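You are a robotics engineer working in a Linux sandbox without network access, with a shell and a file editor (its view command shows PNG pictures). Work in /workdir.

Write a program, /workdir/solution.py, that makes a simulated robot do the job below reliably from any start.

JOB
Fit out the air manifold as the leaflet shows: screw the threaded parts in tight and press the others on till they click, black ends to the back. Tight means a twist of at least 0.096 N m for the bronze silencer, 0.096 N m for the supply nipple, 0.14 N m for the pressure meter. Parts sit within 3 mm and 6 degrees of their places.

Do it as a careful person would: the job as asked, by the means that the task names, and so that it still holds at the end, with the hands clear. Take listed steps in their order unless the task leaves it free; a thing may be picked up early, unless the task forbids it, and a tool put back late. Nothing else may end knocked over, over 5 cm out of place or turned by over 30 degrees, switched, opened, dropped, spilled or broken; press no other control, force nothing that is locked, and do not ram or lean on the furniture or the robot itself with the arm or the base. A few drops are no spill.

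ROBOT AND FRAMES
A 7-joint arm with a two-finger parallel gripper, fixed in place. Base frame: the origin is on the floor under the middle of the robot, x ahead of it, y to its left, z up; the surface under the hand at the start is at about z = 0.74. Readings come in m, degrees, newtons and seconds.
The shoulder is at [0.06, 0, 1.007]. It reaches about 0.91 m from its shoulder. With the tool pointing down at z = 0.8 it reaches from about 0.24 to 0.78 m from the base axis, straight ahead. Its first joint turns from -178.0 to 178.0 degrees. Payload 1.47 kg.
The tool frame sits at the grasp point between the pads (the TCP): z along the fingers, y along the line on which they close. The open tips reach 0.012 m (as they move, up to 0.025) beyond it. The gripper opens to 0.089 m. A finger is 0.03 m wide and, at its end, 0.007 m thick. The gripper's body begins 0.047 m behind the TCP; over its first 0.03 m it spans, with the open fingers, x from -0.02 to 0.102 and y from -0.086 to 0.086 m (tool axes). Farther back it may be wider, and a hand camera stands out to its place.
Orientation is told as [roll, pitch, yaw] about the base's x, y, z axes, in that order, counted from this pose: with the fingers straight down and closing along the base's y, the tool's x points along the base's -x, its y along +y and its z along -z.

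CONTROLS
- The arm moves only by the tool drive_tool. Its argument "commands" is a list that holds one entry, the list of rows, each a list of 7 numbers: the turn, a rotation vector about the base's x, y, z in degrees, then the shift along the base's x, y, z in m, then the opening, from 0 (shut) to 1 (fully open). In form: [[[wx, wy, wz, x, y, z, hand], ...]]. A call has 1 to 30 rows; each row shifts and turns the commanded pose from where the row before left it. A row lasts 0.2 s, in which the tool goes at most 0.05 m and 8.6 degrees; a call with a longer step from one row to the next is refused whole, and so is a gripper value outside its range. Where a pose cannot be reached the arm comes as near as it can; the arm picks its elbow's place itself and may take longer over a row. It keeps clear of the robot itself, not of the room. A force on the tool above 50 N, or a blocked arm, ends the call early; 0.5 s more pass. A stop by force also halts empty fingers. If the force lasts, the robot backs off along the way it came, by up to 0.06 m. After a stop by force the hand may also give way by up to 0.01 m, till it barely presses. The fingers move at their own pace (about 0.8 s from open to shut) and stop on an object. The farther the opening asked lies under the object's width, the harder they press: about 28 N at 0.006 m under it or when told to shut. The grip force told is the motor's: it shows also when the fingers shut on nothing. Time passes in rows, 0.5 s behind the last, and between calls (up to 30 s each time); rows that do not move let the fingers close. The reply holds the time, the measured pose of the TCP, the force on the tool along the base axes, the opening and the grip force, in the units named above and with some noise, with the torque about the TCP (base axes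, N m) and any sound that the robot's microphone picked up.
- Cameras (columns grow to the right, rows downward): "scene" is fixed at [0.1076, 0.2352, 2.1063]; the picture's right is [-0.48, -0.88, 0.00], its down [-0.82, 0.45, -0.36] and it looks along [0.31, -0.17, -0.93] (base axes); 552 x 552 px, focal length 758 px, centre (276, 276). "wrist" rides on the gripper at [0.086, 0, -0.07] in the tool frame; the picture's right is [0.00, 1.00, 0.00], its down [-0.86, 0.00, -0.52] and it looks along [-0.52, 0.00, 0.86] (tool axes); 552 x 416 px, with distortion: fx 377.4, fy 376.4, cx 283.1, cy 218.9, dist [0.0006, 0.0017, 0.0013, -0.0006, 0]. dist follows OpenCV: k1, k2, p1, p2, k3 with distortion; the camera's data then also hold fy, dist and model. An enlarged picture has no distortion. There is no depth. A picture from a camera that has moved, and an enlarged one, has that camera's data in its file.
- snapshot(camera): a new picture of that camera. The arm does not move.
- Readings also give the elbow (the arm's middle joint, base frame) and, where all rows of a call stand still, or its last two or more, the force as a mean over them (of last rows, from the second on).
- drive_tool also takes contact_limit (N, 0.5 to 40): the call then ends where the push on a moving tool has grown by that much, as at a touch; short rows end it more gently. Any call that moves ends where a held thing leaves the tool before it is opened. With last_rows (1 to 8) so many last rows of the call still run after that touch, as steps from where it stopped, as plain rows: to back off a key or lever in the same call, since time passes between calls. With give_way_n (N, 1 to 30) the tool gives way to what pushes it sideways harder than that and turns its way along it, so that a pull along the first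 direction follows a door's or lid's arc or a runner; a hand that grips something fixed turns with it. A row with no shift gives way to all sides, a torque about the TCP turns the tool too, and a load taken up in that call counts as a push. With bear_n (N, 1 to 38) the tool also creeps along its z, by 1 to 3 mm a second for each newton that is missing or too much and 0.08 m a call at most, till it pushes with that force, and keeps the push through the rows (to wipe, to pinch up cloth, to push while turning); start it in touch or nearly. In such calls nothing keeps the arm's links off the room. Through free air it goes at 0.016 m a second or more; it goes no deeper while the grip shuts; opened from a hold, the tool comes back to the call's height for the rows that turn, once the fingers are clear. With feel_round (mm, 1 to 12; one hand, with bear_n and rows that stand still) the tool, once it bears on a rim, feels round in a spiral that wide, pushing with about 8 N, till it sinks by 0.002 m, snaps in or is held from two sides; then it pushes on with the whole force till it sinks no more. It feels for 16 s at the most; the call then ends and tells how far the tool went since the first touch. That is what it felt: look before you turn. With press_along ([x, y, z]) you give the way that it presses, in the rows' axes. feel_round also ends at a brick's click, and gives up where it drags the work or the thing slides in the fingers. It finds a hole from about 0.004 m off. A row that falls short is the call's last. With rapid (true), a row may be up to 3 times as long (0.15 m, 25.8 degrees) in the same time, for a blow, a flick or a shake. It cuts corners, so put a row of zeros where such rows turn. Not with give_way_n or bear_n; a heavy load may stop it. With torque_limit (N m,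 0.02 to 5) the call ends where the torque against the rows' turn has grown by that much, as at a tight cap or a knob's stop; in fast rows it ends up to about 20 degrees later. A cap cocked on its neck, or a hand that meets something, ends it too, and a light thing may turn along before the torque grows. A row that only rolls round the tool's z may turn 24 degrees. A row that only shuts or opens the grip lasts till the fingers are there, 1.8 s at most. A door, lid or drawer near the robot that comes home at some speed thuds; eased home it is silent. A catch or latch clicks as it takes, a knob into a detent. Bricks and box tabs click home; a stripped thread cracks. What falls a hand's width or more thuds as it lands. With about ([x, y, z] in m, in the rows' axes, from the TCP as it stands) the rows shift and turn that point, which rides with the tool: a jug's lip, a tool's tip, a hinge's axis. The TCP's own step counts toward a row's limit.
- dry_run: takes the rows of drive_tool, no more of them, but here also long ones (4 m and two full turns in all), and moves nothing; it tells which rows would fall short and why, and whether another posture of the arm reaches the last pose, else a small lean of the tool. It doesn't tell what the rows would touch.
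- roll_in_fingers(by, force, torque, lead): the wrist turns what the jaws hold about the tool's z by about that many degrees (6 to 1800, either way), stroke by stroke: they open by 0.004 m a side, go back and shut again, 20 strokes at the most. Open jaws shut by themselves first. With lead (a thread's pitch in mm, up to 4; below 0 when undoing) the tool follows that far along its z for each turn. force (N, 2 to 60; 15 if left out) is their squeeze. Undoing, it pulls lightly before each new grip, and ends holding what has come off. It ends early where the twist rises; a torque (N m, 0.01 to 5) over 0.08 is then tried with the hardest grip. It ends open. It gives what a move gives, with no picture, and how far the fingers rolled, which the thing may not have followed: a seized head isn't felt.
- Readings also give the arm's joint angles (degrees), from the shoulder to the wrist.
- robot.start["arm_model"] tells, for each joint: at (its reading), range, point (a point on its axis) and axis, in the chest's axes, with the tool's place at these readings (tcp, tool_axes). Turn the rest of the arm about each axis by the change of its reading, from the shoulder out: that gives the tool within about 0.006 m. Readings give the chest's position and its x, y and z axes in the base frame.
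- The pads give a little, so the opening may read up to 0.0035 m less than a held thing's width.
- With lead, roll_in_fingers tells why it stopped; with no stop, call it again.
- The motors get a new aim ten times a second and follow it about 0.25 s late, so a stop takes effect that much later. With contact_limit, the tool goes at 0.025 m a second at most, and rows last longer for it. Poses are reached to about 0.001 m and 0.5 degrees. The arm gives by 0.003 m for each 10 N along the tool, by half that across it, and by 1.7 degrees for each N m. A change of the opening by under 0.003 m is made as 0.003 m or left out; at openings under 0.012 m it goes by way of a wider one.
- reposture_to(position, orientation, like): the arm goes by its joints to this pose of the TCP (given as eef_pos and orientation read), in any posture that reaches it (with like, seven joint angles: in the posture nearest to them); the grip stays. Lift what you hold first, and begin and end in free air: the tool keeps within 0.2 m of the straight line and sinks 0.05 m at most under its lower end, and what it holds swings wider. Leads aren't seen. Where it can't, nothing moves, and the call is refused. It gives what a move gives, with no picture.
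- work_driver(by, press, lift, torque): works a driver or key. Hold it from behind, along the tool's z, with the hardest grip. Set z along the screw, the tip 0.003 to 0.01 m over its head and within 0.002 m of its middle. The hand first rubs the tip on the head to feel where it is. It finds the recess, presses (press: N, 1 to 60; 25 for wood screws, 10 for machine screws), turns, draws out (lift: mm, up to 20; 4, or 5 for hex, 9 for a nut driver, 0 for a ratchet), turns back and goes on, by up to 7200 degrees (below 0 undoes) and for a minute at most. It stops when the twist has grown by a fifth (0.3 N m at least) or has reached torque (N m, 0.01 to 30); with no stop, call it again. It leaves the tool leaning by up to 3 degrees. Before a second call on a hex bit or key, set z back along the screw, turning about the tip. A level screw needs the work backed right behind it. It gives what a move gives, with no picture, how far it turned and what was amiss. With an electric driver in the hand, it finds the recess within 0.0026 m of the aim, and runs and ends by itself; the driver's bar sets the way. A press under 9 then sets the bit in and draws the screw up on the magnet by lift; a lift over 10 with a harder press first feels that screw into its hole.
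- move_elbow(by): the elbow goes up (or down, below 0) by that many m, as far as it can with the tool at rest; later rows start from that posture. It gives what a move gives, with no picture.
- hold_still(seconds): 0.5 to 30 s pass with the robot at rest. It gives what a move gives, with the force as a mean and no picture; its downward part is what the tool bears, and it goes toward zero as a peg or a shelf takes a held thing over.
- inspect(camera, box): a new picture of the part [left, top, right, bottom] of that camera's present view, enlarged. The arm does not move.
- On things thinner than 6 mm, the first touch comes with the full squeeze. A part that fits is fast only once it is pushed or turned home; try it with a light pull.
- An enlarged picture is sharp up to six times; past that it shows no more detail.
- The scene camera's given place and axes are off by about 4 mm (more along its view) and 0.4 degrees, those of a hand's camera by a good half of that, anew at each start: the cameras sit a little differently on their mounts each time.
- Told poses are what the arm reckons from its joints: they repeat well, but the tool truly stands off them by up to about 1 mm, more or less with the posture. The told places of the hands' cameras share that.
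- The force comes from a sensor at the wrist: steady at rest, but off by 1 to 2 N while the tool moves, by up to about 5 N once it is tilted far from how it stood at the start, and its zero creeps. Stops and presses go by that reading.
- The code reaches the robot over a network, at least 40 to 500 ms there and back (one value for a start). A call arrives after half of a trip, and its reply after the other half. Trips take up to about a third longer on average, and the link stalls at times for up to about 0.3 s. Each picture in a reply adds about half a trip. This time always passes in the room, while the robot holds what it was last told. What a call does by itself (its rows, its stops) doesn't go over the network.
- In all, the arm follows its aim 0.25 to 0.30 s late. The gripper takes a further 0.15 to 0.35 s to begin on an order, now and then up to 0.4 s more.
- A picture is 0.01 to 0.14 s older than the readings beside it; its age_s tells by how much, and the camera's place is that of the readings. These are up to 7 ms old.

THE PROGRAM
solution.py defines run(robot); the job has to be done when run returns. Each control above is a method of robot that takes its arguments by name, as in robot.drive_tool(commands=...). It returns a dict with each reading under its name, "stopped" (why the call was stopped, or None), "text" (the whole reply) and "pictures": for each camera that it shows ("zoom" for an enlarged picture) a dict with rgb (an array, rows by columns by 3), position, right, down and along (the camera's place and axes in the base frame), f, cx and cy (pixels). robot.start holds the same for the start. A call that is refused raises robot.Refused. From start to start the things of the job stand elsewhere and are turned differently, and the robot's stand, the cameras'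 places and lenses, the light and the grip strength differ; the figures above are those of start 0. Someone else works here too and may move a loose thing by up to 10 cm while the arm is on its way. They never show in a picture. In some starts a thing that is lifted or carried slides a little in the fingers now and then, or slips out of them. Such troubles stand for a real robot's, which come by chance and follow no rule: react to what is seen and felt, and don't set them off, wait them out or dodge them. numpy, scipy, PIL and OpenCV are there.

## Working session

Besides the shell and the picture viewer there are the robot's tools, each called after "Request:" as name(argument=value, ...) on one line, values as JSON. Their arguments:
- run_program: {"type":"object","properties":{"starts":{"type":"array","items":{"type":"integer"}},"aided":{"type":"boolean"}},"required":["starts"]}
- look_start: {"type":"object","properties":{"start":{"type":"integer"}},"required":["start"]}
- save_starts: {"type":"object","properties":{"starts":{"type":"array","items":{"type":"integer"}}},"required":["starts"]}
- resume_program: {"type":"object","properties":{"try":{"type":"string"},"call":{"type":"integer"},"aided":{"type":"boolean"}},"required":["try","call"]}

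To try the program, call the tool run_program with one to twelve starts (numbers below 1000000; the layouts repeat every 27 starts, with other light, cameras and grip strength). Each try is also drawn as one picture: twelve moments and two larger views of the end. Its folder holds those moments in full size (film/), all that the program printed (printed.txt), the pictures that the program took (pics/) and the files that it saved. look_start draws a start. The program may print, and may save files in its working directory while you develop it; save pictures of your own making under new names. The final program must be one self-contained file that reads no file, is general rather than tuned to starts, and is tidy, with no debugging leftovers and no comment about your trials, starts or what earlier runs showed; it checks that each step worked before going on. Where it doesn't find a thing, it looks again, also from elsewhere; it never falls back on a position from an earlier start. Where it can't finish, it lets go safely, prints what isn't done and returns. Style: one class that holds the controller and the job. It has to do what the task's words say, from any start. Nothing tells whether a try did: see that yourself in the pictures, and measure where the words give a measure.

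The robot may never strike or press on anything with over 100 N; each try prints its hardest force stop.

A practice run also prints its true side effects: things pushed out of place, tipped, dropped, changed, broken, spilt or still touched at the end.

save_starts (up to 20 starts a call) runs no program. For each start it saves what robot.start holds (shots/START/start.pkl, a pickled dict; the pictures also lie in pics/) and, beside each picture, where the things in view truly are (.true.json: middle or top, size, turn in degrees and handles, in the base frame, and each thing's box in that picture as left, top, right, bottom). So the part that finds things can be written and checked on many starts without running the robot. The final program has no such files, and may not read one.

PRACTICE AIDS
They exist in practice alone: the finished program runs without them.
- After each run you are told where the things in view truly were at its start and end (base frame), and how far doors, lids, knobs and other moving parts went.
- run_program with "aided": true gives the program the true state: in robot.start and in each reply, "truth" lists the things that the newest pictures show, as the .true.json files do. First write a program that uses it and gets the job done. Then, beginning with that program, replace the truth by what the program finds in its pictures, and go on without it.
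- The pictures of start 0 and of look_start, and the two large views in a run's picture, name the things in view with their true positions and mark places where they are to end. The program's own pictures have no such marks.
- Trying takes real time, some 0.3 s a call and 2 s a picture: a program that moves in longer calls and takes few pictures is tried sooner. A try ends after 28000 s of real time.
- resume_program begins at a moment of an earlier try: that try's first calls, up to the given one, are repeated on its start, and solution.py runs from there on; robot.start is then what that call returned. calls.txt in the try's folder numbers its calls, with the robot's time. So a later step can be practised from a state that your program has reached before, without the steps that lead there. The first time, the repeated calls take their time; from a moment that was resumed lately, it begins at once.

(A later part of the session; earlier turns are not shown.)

Request:
run_program(starts=[0,2,4,5,6,7,12,13], aided=true)

```text
start 0: the program ran to its end; ended at 258 s after 161 calls; force stops 0; side effects: none; picture: runs/011_start0/film.png
truly, at the start (base frame, m): red solenoid valve middle [0.488, 0.298, 0.752], turned 135.0 degrees; green solenoid valve middle [0.403, 0.034, 0.752], turned 38.0 degrees; blue solenoid valve middle [0.701, 0.326, 0.752], turned 114.0 degrees; blanking plate middle [0.592, 0.314, 0.749], turned 25.0 degrees; hose fitting middle [0.525, -0.446, 0.748], turned 179.0 degrees; hose fitting middle [0.428, -0.192, 0.748], turned -56.0 degrees; hose fitting middle [0.709, -0.283, 0.748], turned -35.0 degrees; port stopper middle [0.678, -0.151, 0.748], turned 169.0 degrees; bronze silencer middle [0.415, -0.097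, 0.749], turned 128.0 degrees; bronze silencer middle [0.469, -0.352, 0.749], turned 26.0 degrees; supply nipple middle [0.659, -0.22, 0.75], turned 157.0 degrees; pressure meter middle [0.637, -0.294, 0.759], turned 175.0 degrees; regulator cap middle [0.686, -0.042, 0.752], turned 72.0 degrees
truly, at the end (base frame, m): red solenoid valve middle [0.488, 0.298, 0.752], turned 135.0 degrees; green solenoid valve middle [0.403, 0.034, 0.752], turned 38.0 degrees; blue solenoid valve middle [0.701, 0.326, 0.752], turned 114.0 degrees; blanking plate middle [0.592, 0.314, 0.749], turned 25.0 degrees; hose fitting middle [0.525, -0.446, 0.748], turned 179.0 degrees; hose fitting middle [0.709, -0.283, 0.748], turned -35.0 degrees; port stopper middle [0.678, -0.151, 0.748], turned 169.0 degrees; bronze silencer middle [0.415, -0.097, 0.749], turned 128.0 degrees; bronze silencer middle [0.469, -0.352, 0.749], turned 26.0 degrees; supply nipple middle [0.659, -0.22, 0.75], turned 157.0 degrees; pressure meter middle [0.637, -0.294, 0.759], turned 175.0 degrees; regulator cap middle [0.686, -0.042, 0.752], turned 72.0 degrees; valve block leaflet middle [0.855, 0.005, 0.873], turned -81.0 degrees

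start 2: the program ran to its end; ended at 267 s after 156 calls; force stops 0; side effects: none; picture: runs/011_start2/film.png
truly, at the start (base frame, m): red solenoid valve middle [0.647, 0.175, 0.752], turned 43.0 degrees; green solenoid valve middle [0.539, 0.243, 0.752], turned -30.0 degrees; blue solenoid valve middle [0.355, 0.001, 0.752], turned -139.0 degrees; blanking plate middle [0.652, 0.285, 0.749], turned 45.0 degrees; hose fitting middle [0.683, -0.48, 0.748], turned -56.0 degrees; hose fitting middle [0.454, -0.261, 0.748], turned -127.0 degrees; hose fitting middle [0.731, -0.15, 0.748], turned -100.0 degrees; port stopper middle [0.386, -0.248, 0.748], turned 141.0 degrees; bronze silencer middle [0.551, -0.61, 0.749], turned 54.0 degrees; bronze silencer middle [0.439, -0.43, 0.749], turned -163.0 degrees; supply nipple middle [0.712, -0.398, 0.75], turned 103.0 degrees; pressure meter middle [0.446, -0.136, 0.759], turned -83.0 degrees; regulator cap middle [0.524, -0.226, 0.752], turned 137.0 degrees
truly, at the end (base frame, m): red solenoid valve middle [0.647, 0.175, 0.752], turned 43.0 degrees; green solenoid valve middle [0.539, 0.243, 0.752], turned -30.0 degrees; blue solenoid valve middle [0.355, 0.001, 0.752], turned -139.0 degrees; blanking plate middle [0.652, 0.285, 0.749], turned 45.0 degrees; hose fitting middle [0.683, -0.48, 0.748], turned -56.0 degrees; hose fitting middle [0.731, -0.15, 0.748], turned -100.0 degrees; bronze silencer middle [0.551, -0.61, 0.749], turned 54.0 degrees; bronze silencer middle [0.439, -0.43, 0.749], turned -163.0 degrees; supply nipple middle [0.712, -0.398, 0.75], turned 103.0 degrees; regulator cap middle [0.524, -0.226, 0.752], turned 137.0 degrees; valve block leaflet middle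 [0.857, -0.122, 0.873], turned -90.0 degrees

start 4: the program ran to its end; ended at 229 s after 163 calls; force stops 0; side effects: none; picture: runs/011_start4/film.png
truly, at the start (base frame, m): red solenoid valve middle [0.386, 0.106, 0.752], turned 43.0 degrees; green solenoid valve middle [0.656, 0.481, 0.752], turned 18.0 degrees; blue solenoid valve middle [0.322, 0.319, 0.752], turned -162.0 degrees; blanking plate middle [0.504, 0.291, 0.749], turned 135.0 degrees; hose fitting middle [0.664, -0.266, 0.748], turned -51.0 degrees; hose fitting middle [0.641, -0.034, 0.748], turned -24.0 degrees; hose fitting middle [0.436, 0.028, 0.748], turned 142.0 degrees; port stopper middle [0.408, -0.421, 0.748], turned -124.0 degrees; bronze silencer middle [0.694, 0.139, 0.749], turned 122.0 degrees; bronze silencer middle [0.706, -0.028, 0.749], turned 64.0 degrees; supply nipple middle [0.599, -0.414, 0.75], turned 134.0 degrees; pressure meter middle [0.51, -0.141, 0.759], turned 30.0 degrees; regulator cap middle [0.439, 0.424, 0.752], turned 54.0 degrees; valve block leaflet middle [0.849, 0.069, 0.873], turned -86.0 degrees
truly, at the end (base frame, m): red solenoid valve middle [0.386, 0.106, 0.752], turned 43.0 degrees; green solenoid valve middle [0.656, 0.481, 0.752], turned 18.0 degrees; blue solenoid valve middle [0.322, 0.319, 0.752], turned -162.0 degrees; blanking plate middle [0.504, 0.291, 0.749], turned 135.0 degrees; hose fitting middle [0.664, -0.266, 0.748], turned -51.0 degrees; hose fitting middle [0.641, -0.034, 0.748], turned -24.0 degrees; hose fitting middle [0.436, 0.028, 0.748], turned 142.0 degrees; port stopper middle [0.408, -0.421, 0.748], turned -124.0 degrees; bronze silencer middle [0.694, 0.139, 0.749], turned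 122.0 degrees; bronze silencer middle [0.706, -0.028, 0.749], turned 64.0 degrees; supply nipple middle [0.599, -0.414, 0.75], turned 134.0 degrees; pressure meter middle [0.51, -0.141, 0.759], turned 30.0 degrees; regulator cap middle [0.439, 0.424, 0.752], turned 54.0 degrees

start 5: the program ran to its end; ended at 298 s after 171 calls; force stops 0; side effects: none; picture: runs/011_start5/film.png
truly, at the start (base frame, m): red solenoid valve middle [0.565, 0.311, 0.752], turned -178.0 degrees; green solenoid valve middle [0.804, 0.398, 0.752], turned 130.0 degrees; blue solenoid valve middle [0.337, 0.382, 0.752], turned -135.0 degrees; blanking plate middle [0.648, 0.346, 0.749], turned -179.0 degrees; hose fitting middle [0.489, 0.088, 0.748], turned 124.0 degrees; hose fitting middle [0.672, -0.095, 0.748], turned 149.0 degrees; hose fitting middle [0.658, -0.227, 0.748], turned -156.0 degrees; port stopper middle [0.647, -0.304, 0.748], turned 54.0 degrees; bronze silencer middle [0.748, -0.376, 0.749], turned 119.0 degrees; bronze silencer middle [0.568, -0.396, 0.749], turned -121.0 degrees; supply nipple middle [0.772, -0.256, 0.75], turned -97.0 degrees; pressure meter middle [0.452, -0.3, 0.759], turned -59.0 degrees; regulator cap middle [0.605, 0.446, 0.752], turned -64.0 degrees
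truly, at the end (base frame, m): red solenoid valve middle [0.565, 0.311, 0.752], turned -178.0 degrees; green solenoid valve middle [0.804, 0.398, 0.752], turned 130.0 degrees; blue solenoid valve middle [0.337, 0.382, 0.752], turned -135.0 degrees; blanking plate middle [0.648, 0.346, 0.749], turned -179.0 degrees; hose fitting middle [0.489, 0.088, 0.748], turned 124.0 degrees; hose fitting middle [0.658, -0.227, 0.748], turned -156.0 degrees; port stopper middle [0.647, -0.304, 0.748], turned 54.0 degrees; bronze silencer middle [0.748, -0.376, 0.749], turned 119.0 degrees; bronze silencer middle [0.568, -0.396, 0.749], turned -121.0 degrees; supply nipple middle [0.772, -0.256, 0.75], turned -97.0 degrees; pressure meter middle [0.452, -0.3, 0.759], turned -59.0 degrees; regulator cap middle [0.605, 0.446, 0.752], turned -64.0 degrees; valve block leaflet middle [0.821, 0.012, 0.873], turned -91.0 degrees

start 6: the program ran to its end; ended at 260 s after 171 calls; force stops 0; side effects: none; picture: runs/011_start6/film.png
truly, at the start (base frame, m): red solenoid valve middle [0.42, 0.413, 0.752], turned -101.0 degrees; green solenoid valve middle [0.496, 0.184, 0.752], turned -16.0 degrees; blue solenoid valve middle [0.381, 0.22, 0.752], turned 5.0 degrees; blanking plate middle [0.727, 0.076, 0.749], turned -153.0 degrees; hose fitting middle [0.724, 0.006, 0.748], turned -137.0 degrees; hose fitting middle [0.546, -0.432, 0.748], turned -158.0 degrees; hose fitting middle [0.718, -0.047, 0.748], turned 139.0 degrees; port stopper middle [0.52, -0.352, 0.748], turned 116.0 degrees; bronze silencer middle [0.536, 0.054, 0.749], turned -56.0 degrees; bronze silencer middle [0.714, -0.125, 0.749], turned 99.0 degrees; supply nipple middle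 [0.475, -0.217, 0.75], turned 109.0 degrees; pressure meter middle [0.756, -0.388, 0.759], turned -149.0 degrees; regulator cap middle [0.684, 0.41, 0.752], turned -168.0 degrees
truly, at the end (base frame, m): red solenoid valve middle [0.42, 0.413, 0.752], turned -101.0 degrees; green solenoid valve middle [0.496, 0.184, 0.752], turned -16.0 degrees; blue solenoid valve middle [0.381, 0.22, 0.752], turned 5.0 degrees; blanking plate middle [0.727, 0.076, 0.749], turned -153.0 degrees; hose fitting middle [0.724, 0.006, 0.748], turned -137.0 degrees; hose fitting middle [0.546, -0.432, 0.748], turned -158.0 degrees; hose fitting middle [0.718, -0.047, 0.748], turned 139.0 degrees; port stopper middle [0.52, -0.352, 0.748], turned 116.0 degrees; bronze silencer middle [0.536, 0.054, 0.749], turned -56.0 degrees; bronze silencer middle [0.714, -0.125, 0.749], turned 99.0 degrees; pressure meter middle [0.756, -0.388, 0.759], turned -149.0 degrees; regulator cap middle [0.684, 0.41, 0.752], turned -168.0 degrees

start 7: the program ran to its end; ended at 271 s after 164 calls; force stops 0; side effects: none; picture: runs/011_start7/film.png
truly, at the start (base frame, m): red solenoid valve middle [0.504, 0.353, 0.752], turned -164.0 degrees; green solenoid valve middle [0.46, 0.2, 0.752], turned -125.0 degrees; blue solenoid valve middle [0.614, 0.42, 0.752], turned -32.0 degrees; blanking plate middle [0.513, 0.453, 0.749], turned 112.0 degrees; hose fitting middle [0.729, -0.1, 0.748], turned -78.0 degrees; hose fitting middle [0.477, -0.142, 0.748], turned 65.0 degrees; hose fitting middle [0.818, -0.227, 0.748], turned 107.0 degrees; port stopper middle [0.405, -0.258, 0.748], turned -155.0 degrees; bronze silencer middle [0.709, -0.174, 0.749], turned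 -169.0 degrees; bronze silencer middle [0.481, -0.05, 0.749], turned 104.0 degrees; supply nipple middle [0.592, -0.393, 0.75], turned -35.0 degrees; pressure meter middle [0.696, -0.343, 0.759], turned 116.0 degrees; regulator cap middle [0.727, 0.168, 0.752], turned -139.0 degrees
truly, at the end (base frame, m): red solenoid valve middle [0.504, 0.353, 0.752], turned -164.0 degrees; green solenoid valve middle [0.46, 0.2, 0.752], turned -125.0 degrees; blue solenoid valve middle [0.614, 0.42, 0.752], turned -32.0 degrees; blanking plate middle [0.513, 0.453, 0.749], turned 112.0 degrees; hose fitting middle [0.729, -0.1, 0.748], turned -78.0 degrees; hose fitting middle [0.477, -0.142, 0.748], turned 65.0 degrees; hose fitting middle [0.818, -0.227, 0.748], turned 107.0 degrees; bronze silencer middle [0.709, -0.174, 0.749], turned -169.0 degrees; bronze silencer middle [0.481, -0.05, 0.749], turned 104.0 degrees; pressure meter middle [0.696, -0.343, 0.759], turned 116.0 degrees; regulator cap middle [0.727, 0.168, 0.752], turned -139.0 degrees

start 12: the program ran to its end; ended at 311 s after 172 calls; force stops 0; side effects: none; picture: runs/011_start12/film.png
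truly, at the start (base frame, m): red solenoid valve middle [0.4, -0.012, 0.752], turned 73.0 degrees; green solenoid valve middle [0.437, 0.125, 0.752], turned -97.0 degrees; blue solenoid valve middle [0.407, 0.219, 0.752], turned -94.0 degrees; blanking plate middle [0.566, 0.282, 0.749], turned 65.0 degrees; hose fitting middle [0.742, -0.186, 0.748], turned 178.0 degrees; hose fitting middle [0.675, -0.157, 0.748], turned -141.0 degrees; hose fitting middle [0.482, 0.014, 0.748], turned 24.0 degrees; port stopper middle [0.49, -0.373, 0.748], turned -161.0 degrees; bronze silencer middle [0.669, 0.01, 0.749], turned 153.0 degrees; bronze silencer middle [0.421, -0.13, 0.749], turned 148.0 degrees; supply nipple middle [0.685, -0.346, 0.75], turned -95.0 degrees; pressure meter middle [0.487, -0.256, 0.759], turned -162.0 degrees; regulator cap middle [0.53, 0.394, 0.752], turned -115.0 degrees
truly, at the end (base frame, m): red solenoid valve middle [0.4, -0.012, 0.752], turned 73.0 degrees; green solenoid valve middle [0.437, 0.125, 0.752], turned -97.0 degrees; blanking plate middle [0.566, 0.282, 0.749], turned 65.0 degrees; hose fitting middle [0.742, -0.186, 0.748], turned 178.0 degrees; hose fitting middle [0.675, -0.157, 0.748], turned -141.0 degrees; hose fitting middle [0.482, 0.014, 0.748], turned 24.0 degrees; port stopper middle [0.49, -0.373, 0.748], turned -161.0 degrees; bronze silencer middle [0.669, 0.01, 0.749], turned 153.0 degrees; bronze silencer middle [0.421, -0.13, 0.749], turned 148.0 degrees; supply nipple middle [0.685, -0.346, 0.75], turned -95.0 degrees; pressure meter middle [0.487, -0.256, 0.759], turned -162.0 degrees; regulator cap middle [0.53, 0.394, 0.752], turned -115.0 degrees; valve block leaflet middle [0.84, 0.108, 0.873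], turned -91.0 degrees

start 13: the program ran to its end; ended at 287 s after 169 calls; force stops 0; side effects: none; picture: runs/011_start13/film.png
truly, at the start (base frame, m): red solenoid valve middle [0.404, 0.338, 0.752], turned -134.0 degrees; green solenoid valve middle [0.611, 0.505, 0.752], turned 162.0 degrees; blue solenoid valve middle [0.515, 0.301, 0.752], turned 154.0 degrees; blanking plate middle [0.706, 0.186, 0.749], turned 156.0 degrees; hose fitting middle [0.633, -0.155, 0.748], turned -61.0 degrees; hose fitting middle [0.546, -0.216, 0.748], turned 12.0 degrees; hose fitting middle [0.391, -0.252, 0.748], turned -116.0 degrees; port stopper middle [0.625, -0.45, 0.748], turned -135.0 degrees; bronze silencer middle [0.708, 0.077, 0.749], turned -54.0 degrees; bronze silencer middle [0.477, -0.347, 0.749], turned 48.0 degrees; supply nipple middle [0.692, -0.325, 0.75], turned 164.0 degrees; pressure meter middle [0.772, -0.132, 0.759], turned 158.0 degrees; regulator cap middle [0.658, 0.306, 0.752], turned -175.0 degrees
truly, at the end (base frame, m): green solenoid valve middle [0.611, 0.505, 0.752], turned 162.0 degrees; blue solenoid valve middle [0.515, 0.301, 0.752], turned 154.0 degrees; blanking plate middle [0.706, 0.186, 0.749], turned 156.0 degrees; hose fitting middle [0.633, -0.155, 0.748], turned -61.0 degrees; hose fitting middle [0.546, -0.216, 0.748], turned 12.0 degrees; hose fitting middle [0.391, -0.252, 0.748], turned -116.0 degrees; port stopper middle [0.625, -0.45, 0.748], turned -135.0 degrees; bronze silencer middle [0.708, 0.077, 0.749], turned -54.0 degrees; bronze silencer middle [0.477, -0.347, 0.749], turned 48.0 degrees; supply nipple middle [0.692, -0.325, 0.75], turned 164.0 degrees; pressure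 meter middle [0.772, -0.132, 0.759], turned 158.0 degrees; regulator cap middle [0.658, 0.306, 0.752], turned -175.0 degrees; valve block leaflet middle [0.873, 0.144, 0.873], turned -83.0 degrees
```

```bash
cd /workdir; ls; ls dev dev/src; wc -l dev/src/*.py; cat dev/src/a_geom.py
```

```text
dev
pics
runs
shots
solution.py
start0
tmp
dev:
__pycache__
base.py
cal0.npy
collect.py
devrun.py
exp1.py
exp2.py
fix.pkl
geo.py
kin.py
kv.py
lg.sh
mont.py
near.pkl
p1.py
showlog.py
src
t1.py
t2.py
t3.py
t4.py
v1.py
v10.py
v11.py
v12.py
v13.py
v2.py
v3.py
v4.py
v5.py
v6.py
v7.py
v8.py
v9.py
vt.py
worlds.pkl

dev/src:
__pycache__
a_geom.py
b_models.py
c_vision.py
d_plan.py
e_job.py
  218 dev/src/a_geom.py
  148 dev/src/b_models.py
  338 dev/src/c_vision.py
  173 dev/src/d_plan.py
  427 dev/src/e_job.py
 1304 total
"""Fits out the air manifold: finds each part, stands it up if it lies, and screws or presses it home."""
from types import SimpleNamespace as Record

import cv2
import numpy as np
from scipy.sparse import csr_matrix
from scipy.spatial import cKDTree
from scipy.spatial.transform import Rotation

MM = 0.001
X, Y, Z = np.eye(3)
FINGERS_DOWN = np.diag([-1.0, 1.0, -1.0])
FULL_OPENING = 0.0889
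CAMERA_PLACE = np.array([0.086, 0.0, -0.07])
CAMERA_AXES = np.array([[0.0, 1.0, 0.0], [-0.8548, 0.0, -0.5189], [-0.5189, 0.0, 0.8548]]).T


# ---------------------------------------------------------------- poses (4 x 4, also stacked)

def unit(v):
    return v / np.linalg.norm(v, axis=-1, keepdims=True).clip(1e-9)


def pose(place=(0, 0, 0), axes=np.eye(3)):
    place, axes = np.asarray(place, float), np.asarray(axes, float)
    out = np.zeros(np.broadcast_shapes(place.shape[:-1], axes.shape[:-2]) + (4, 4))
    out[..., :3, :3], out[..., :3, 3], out[..., 3, 3] = axes, place, 1
    return out


def turn(axis, degrees):
    vectors = np.radians(np.asarray(degrees, float))[..., None] * axis
    return pose(axes=Rotation.from_rotvec(vectors).as_matrix())


def inverse(frame):
    axes = np.swapaxes(frame[..., :3, :3], -1, -2)
    return pose(-(axes @ frame[..., :3, 3:])[..., 0], axes)


def carry(frame, points):
    return np.asarray(points) @ frame[:3, :3].T + frame[:3, 3]


def raised(frame, height):
    return pose(np.multiply.outer(height, Z)) @ frame


def turned_at(point, rotation):
    return pose(point) @ rotation @ pose(-np.asarray(point))


def turn_between(first, second):
    """The rotation vector, in degrees about the base's axes, that leads from one pose to another."""
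    return Rotation.from_matrix(second[:3, :3] @ first[:3, :3].T).as_rotvec(degrees=True)


def angle(a, b):
    return np.degrees(np.arccos(np.clip(np.sum(unit(a) * unit(b), axis=-1), -1, 1)))


def axes_along(z, y):
    z = unit(z)
    x = unit(np.cross(y, z))
    return np.stack([x, np.cross(z, x), z], axis=-1)


def nudge(step):
    """A small motion given as three shifts and three turns in radians."""
    step = np.asarray(step)
    return pose(step[..., :3], Rotation.from_rotvec(step[..., 3:]).as_matrix())


# ---------------------------------------------------------------- solids
# A solid is a prism: its frame, and three half sizes plus a radius that rounds it about its z.

def box(x0, x1, y0, y1, z0, z1):
    low, high = np.array([x0, y0, z0]) * MM, np.array([x1, y1, z1]) * MM
    return pose((low + high) / 2)[None], np.append(np.abs(high - low) / 2, 0)[None]


def rod(diameter, z0, z1, x=0, y=0):
    return pose(np.array([x, y, (z0 + z1) / 2]) * MM)[None], np.array([[0, 0, z1 - z0, diameter]]) * MM / 2


def joined(solids):
    frames, sizes = zip(*solids)
    return np.concatenate(frames, axis=-3), np.concatenate(sizes)


def placed(frame, solids, margin=0.0):
    sizes = solids[1]
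    round_ = sizes[:, 3:] > 0
    return frame[..., None, :, :] @ solids[0], sizes + margin * np.where(round_, [0, 0, 1, 1], [1, 1, 1, 0])


def extent(axes, sizes, directions):
    local = directions @ axes
    return (np.abs(local) @ sizes[..., :3, None])[..., 0] + sizes[..., 3:] * np.hypot(local[..., 0], local[..., 1])


def clearance(moving, fixed, enough=0.02):
    """For each of many placings of the moving solids, their least distance to the fixed ones."""
    (frames, sizes), (fixed_frames, fixed_sizes) = moving, fixed
    frames = frames.reshape((-1,) + frames.shape[-3:])
    half, fixed_half = (s[:, :3] + s[:, 3:] * [1, 1, 0] for s in (sizes, fixed_sizes))
    offsets = frames[:, :, None, :3, 3] - fixed_frames[:, :3, 3]
    local = np.einsum('nkmi,mij->nkmj', offsets, fixed_frames[:, :3, :3], optimize=True)
    outside = local - local.clip(-fixed_half, fixed_half)
    near = np.linalg.norm(outside, axis=-1) < np.linalg.norm(half, axis=1)[:, None] + enough
    n, k, m = np.nonzero(near)
    a, b, offset = frames[n, k, :3, :3], fixed_frames[m, :3, :3], offsets[n, k, m]
    rows_a, rows_b = a.transpose(0, 2, 1), b.transpose(0, 2, 1)
    radial = [offset - r[:, 2] * np.sum(offset * r[:, 2], axis=1, keepdims=True) for r in (rows_a, rows_b)]
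    directions = unit(np.concatenate([rows_a, rows_b, np.cross(rows_a[:, :, None], rows_b[:, None]).reshape(-1, 9, 3),
                                      np.stack(radial + [(b @ outside[n, k, m, :, None])[..., 0]], axis=1)], axis=1))
    gaps = (np.abs(directions @ offset[..., None])[..., 0]
            - extent(a, sizes[k], directions) - extent(b, fixed_sizes[m], directions))
    gaps[np.linalg.norm(directions, axis=-1) < 0.5] = -1
    least = np.full(len(frames), enough)
    np.minimum.at(least, n, gaps.max(axis=1))
    return least


def tip_reach(opening):
    """How far the fingertips stand beyond the TCP; the fingers swing forward as they close."""
    return np.sqrt(0.055 ** 2 - (opening / 2 - 0.009) ** 2) - 0.030


def finger_solids(opening, closing_to=None):
    """The fingers and their linkage, with the room that they sweep in closing."""
    inner = opening if closing_to is None else closing_to
    y0, y1, tip = inner / 2 / MM, opening / 2 / MM, tip_reach(inner) / MM
    return joined(solid for s in (1, -1) for solid in (
        box(-15.5, 15.5, s * y0, s * (y1 + 7), tip - 43, tip),
        box(-9, 9, s * y1, s * (y1 + 14.5), tip - 43, tip - 9.5),
        box(-13, 13, s * y1, s * (y1 + 24), tip - 60, tip - 39),
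        box(-11, 11, s * y1, s * (y1 + 42), -100, tip - 54)))


PALM = joined([box(-23, 23, -56, 56, -80, -45), box(-41, 41, -58, 58, -152, -72), box(-62, -35, -26, 26, -140, -82),
               box(68, 118, -20, 20, -108, -56), box(35, 90, -10, 10, -135, -85), rod(104, -320, -150)])


# ---------------------------------------------------------------- the arm

def arm_from(start):
    """The arm's axes in the base frame, and a table of postures that seeds the inverse kinematics."""
    model = start['arm_model']
    chest = pose(start['chest position'], np.transpose(start['chest axes']))
    axes = unit(np.array(model['axis']) @ chest[:3, :3].T)
    low, high = np.radians(model['range']).T
    low, high = np.maximum(low + 0.17, np.radians([-120, -80, -180, 34, -180, -75, -180])), high - 0.17
    high[[0, 3, 5]] = np.radians([120, 150, 120])
    arm = Record(zero=np.radians(model['at']), low=low, high=high, axes=axes, points=carry(chest, model['point']),
                 cross=np.array([np.cross(np.eye(3), axis) for axis in axes]),
                 tool=chest @ pose(model['tcp'], Rotation.from_matrix(np.transpose(model['tool_axes'])).as_matrix()))
    postures = np.random.default_rng(0).uniform(low, high, (200000, 7)) * [0.8, 1, 0.1, 1, 1, 1, 1]
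    tools = np.concatenate([forward(arm, chunk)[0] for chunk in np.split(postures, 20)])
    useful = (tools[:, 2, 2] < 0.2) & (tools[:, 0, 3] > 0.1) & (np.abs(tools[:, 2, 3] - 0.95) < 0.35)
    arm.postures, arm.tree = postures[useful], cKDTree(pose_key(tools[useful]))
    return arm


def pose_key(tools):
    return np.hstack([tools[:, :3, 3], 0.15 * tools[:, :3, 1], 0.3 * tools[:, :3, 2]])


def forward(arm, postures):
    """The tool's pose, and a point and the axis of every joint, for each posture."""
    count = len(postures)
    axes, shift = np.tile(np.eye(3), (count, 1, 1)), np.zeros((count, 3))
    points, directions = np.empty((2, count, 7, 3))
    change = (postures - arm.zero)[:, :, None, None]
    turns = np.eye(3) + np.sin(change) * arm.cross + (1 - np.cos(change)) * (arm.cross @ arm.cross)
    for j in range(7):
        points[:, j], directions[:, j] = axes @ arm.points[j] + shift, axes @ arm.axes[j]
        axes = axes @ turns[:, j]
        shift = points[:, j] - axes @ arm.points[j]
    return pose(shift, axes) @ arm.tool, points, directions


def follow(arm, goals, postures, rounds=10, relax=0):
    """Postures near the given ones that reach the goals, and whether they do.

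    The first `relax` rounds also draw the elbow up and the joints away from their stops."""
    for step in range(rounds):
        tools, points, directions = forward(arm, postures)
        twist = np.cross(tools[:, :3, :3], goals[:, :3, :3], axis=1).sum(axis=2) / 2
        error = np.hstack([goals[:, :3, 3] - tools[:, :3, 3], 0.25 * twist])[..., None]
        columns = np.concatenate([np.cross(directions, tools[:, None, :3, 3] - points), 0.25 * directions], axis=2)
        rows = columns.transpose(0, 2, 1)
        drift = np.zeros_like(postures)
        if step < relax:
            drift -= 0.4 * (postures - postures.clip(arm.low + 0.25, arm.high - 0.25))
            drift[:, 2] -= 0.3 * postures[:, 2]
        damping = (1e-3 if step < relax else 3e-5) * np.eye(6)
        change = (columns @ np.linalg.solve(rows @ columns + damping, error - rows @ drift[..., None]))[..., 0] + drift
        change *= np.minimum(1, 0.5 / np.abs(change).max(axis=1, keepdims=True).clip(1e-9))
        postures = (postures + change).clip(arm.low, arm.high)
    facing = np.sum(tools[:, :3, :3] * goals[:, :3, :3], axis=(1, 2)) > 2
    return postures, facing & (np.linalg.norm(error[..., 0], axis=1) < 0.0004)


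def strain(arm, postures):
    """How awkward postures are: elbow swung aside, joints near their stops, arm stretched or wrist straight."""
    near_stop = np.abs(postures - postures.clip(arm.low + 0.3, arm.high - 0.3)).sum(axis=1)
    return (0.6 * np.abs(postures[:, 2]) + 3 * near_stop + 0.15 * np.abs(postures[:, 4])
            + 4 * (0.45 - np.abs(postures[:, 5])).clip(0) + 0.5 * (postures[:, 5] < 0))


def link_solids(arm, postures):
    """The upper arm, the forearm and the wrist's housing."""
    _, points, directions = forward(arm, postures)
    frames = [pose((points[:, a] + points[:, b]) / 2, axes_along(points[:, b] - points[:, a], directions[:, 3]))
              for a, b in ((1, 3), (3, 5))]
    frames.append(pose(points[:, 5], axes_along(directions[:, 5], directions[:, 4])))
    return np.stack(frames, axis=1), np.array([[0, 0, 0.2, 0.1], [0, 0, 0.175, 0.09], [0, 0, 0.095, 0.06]])
```

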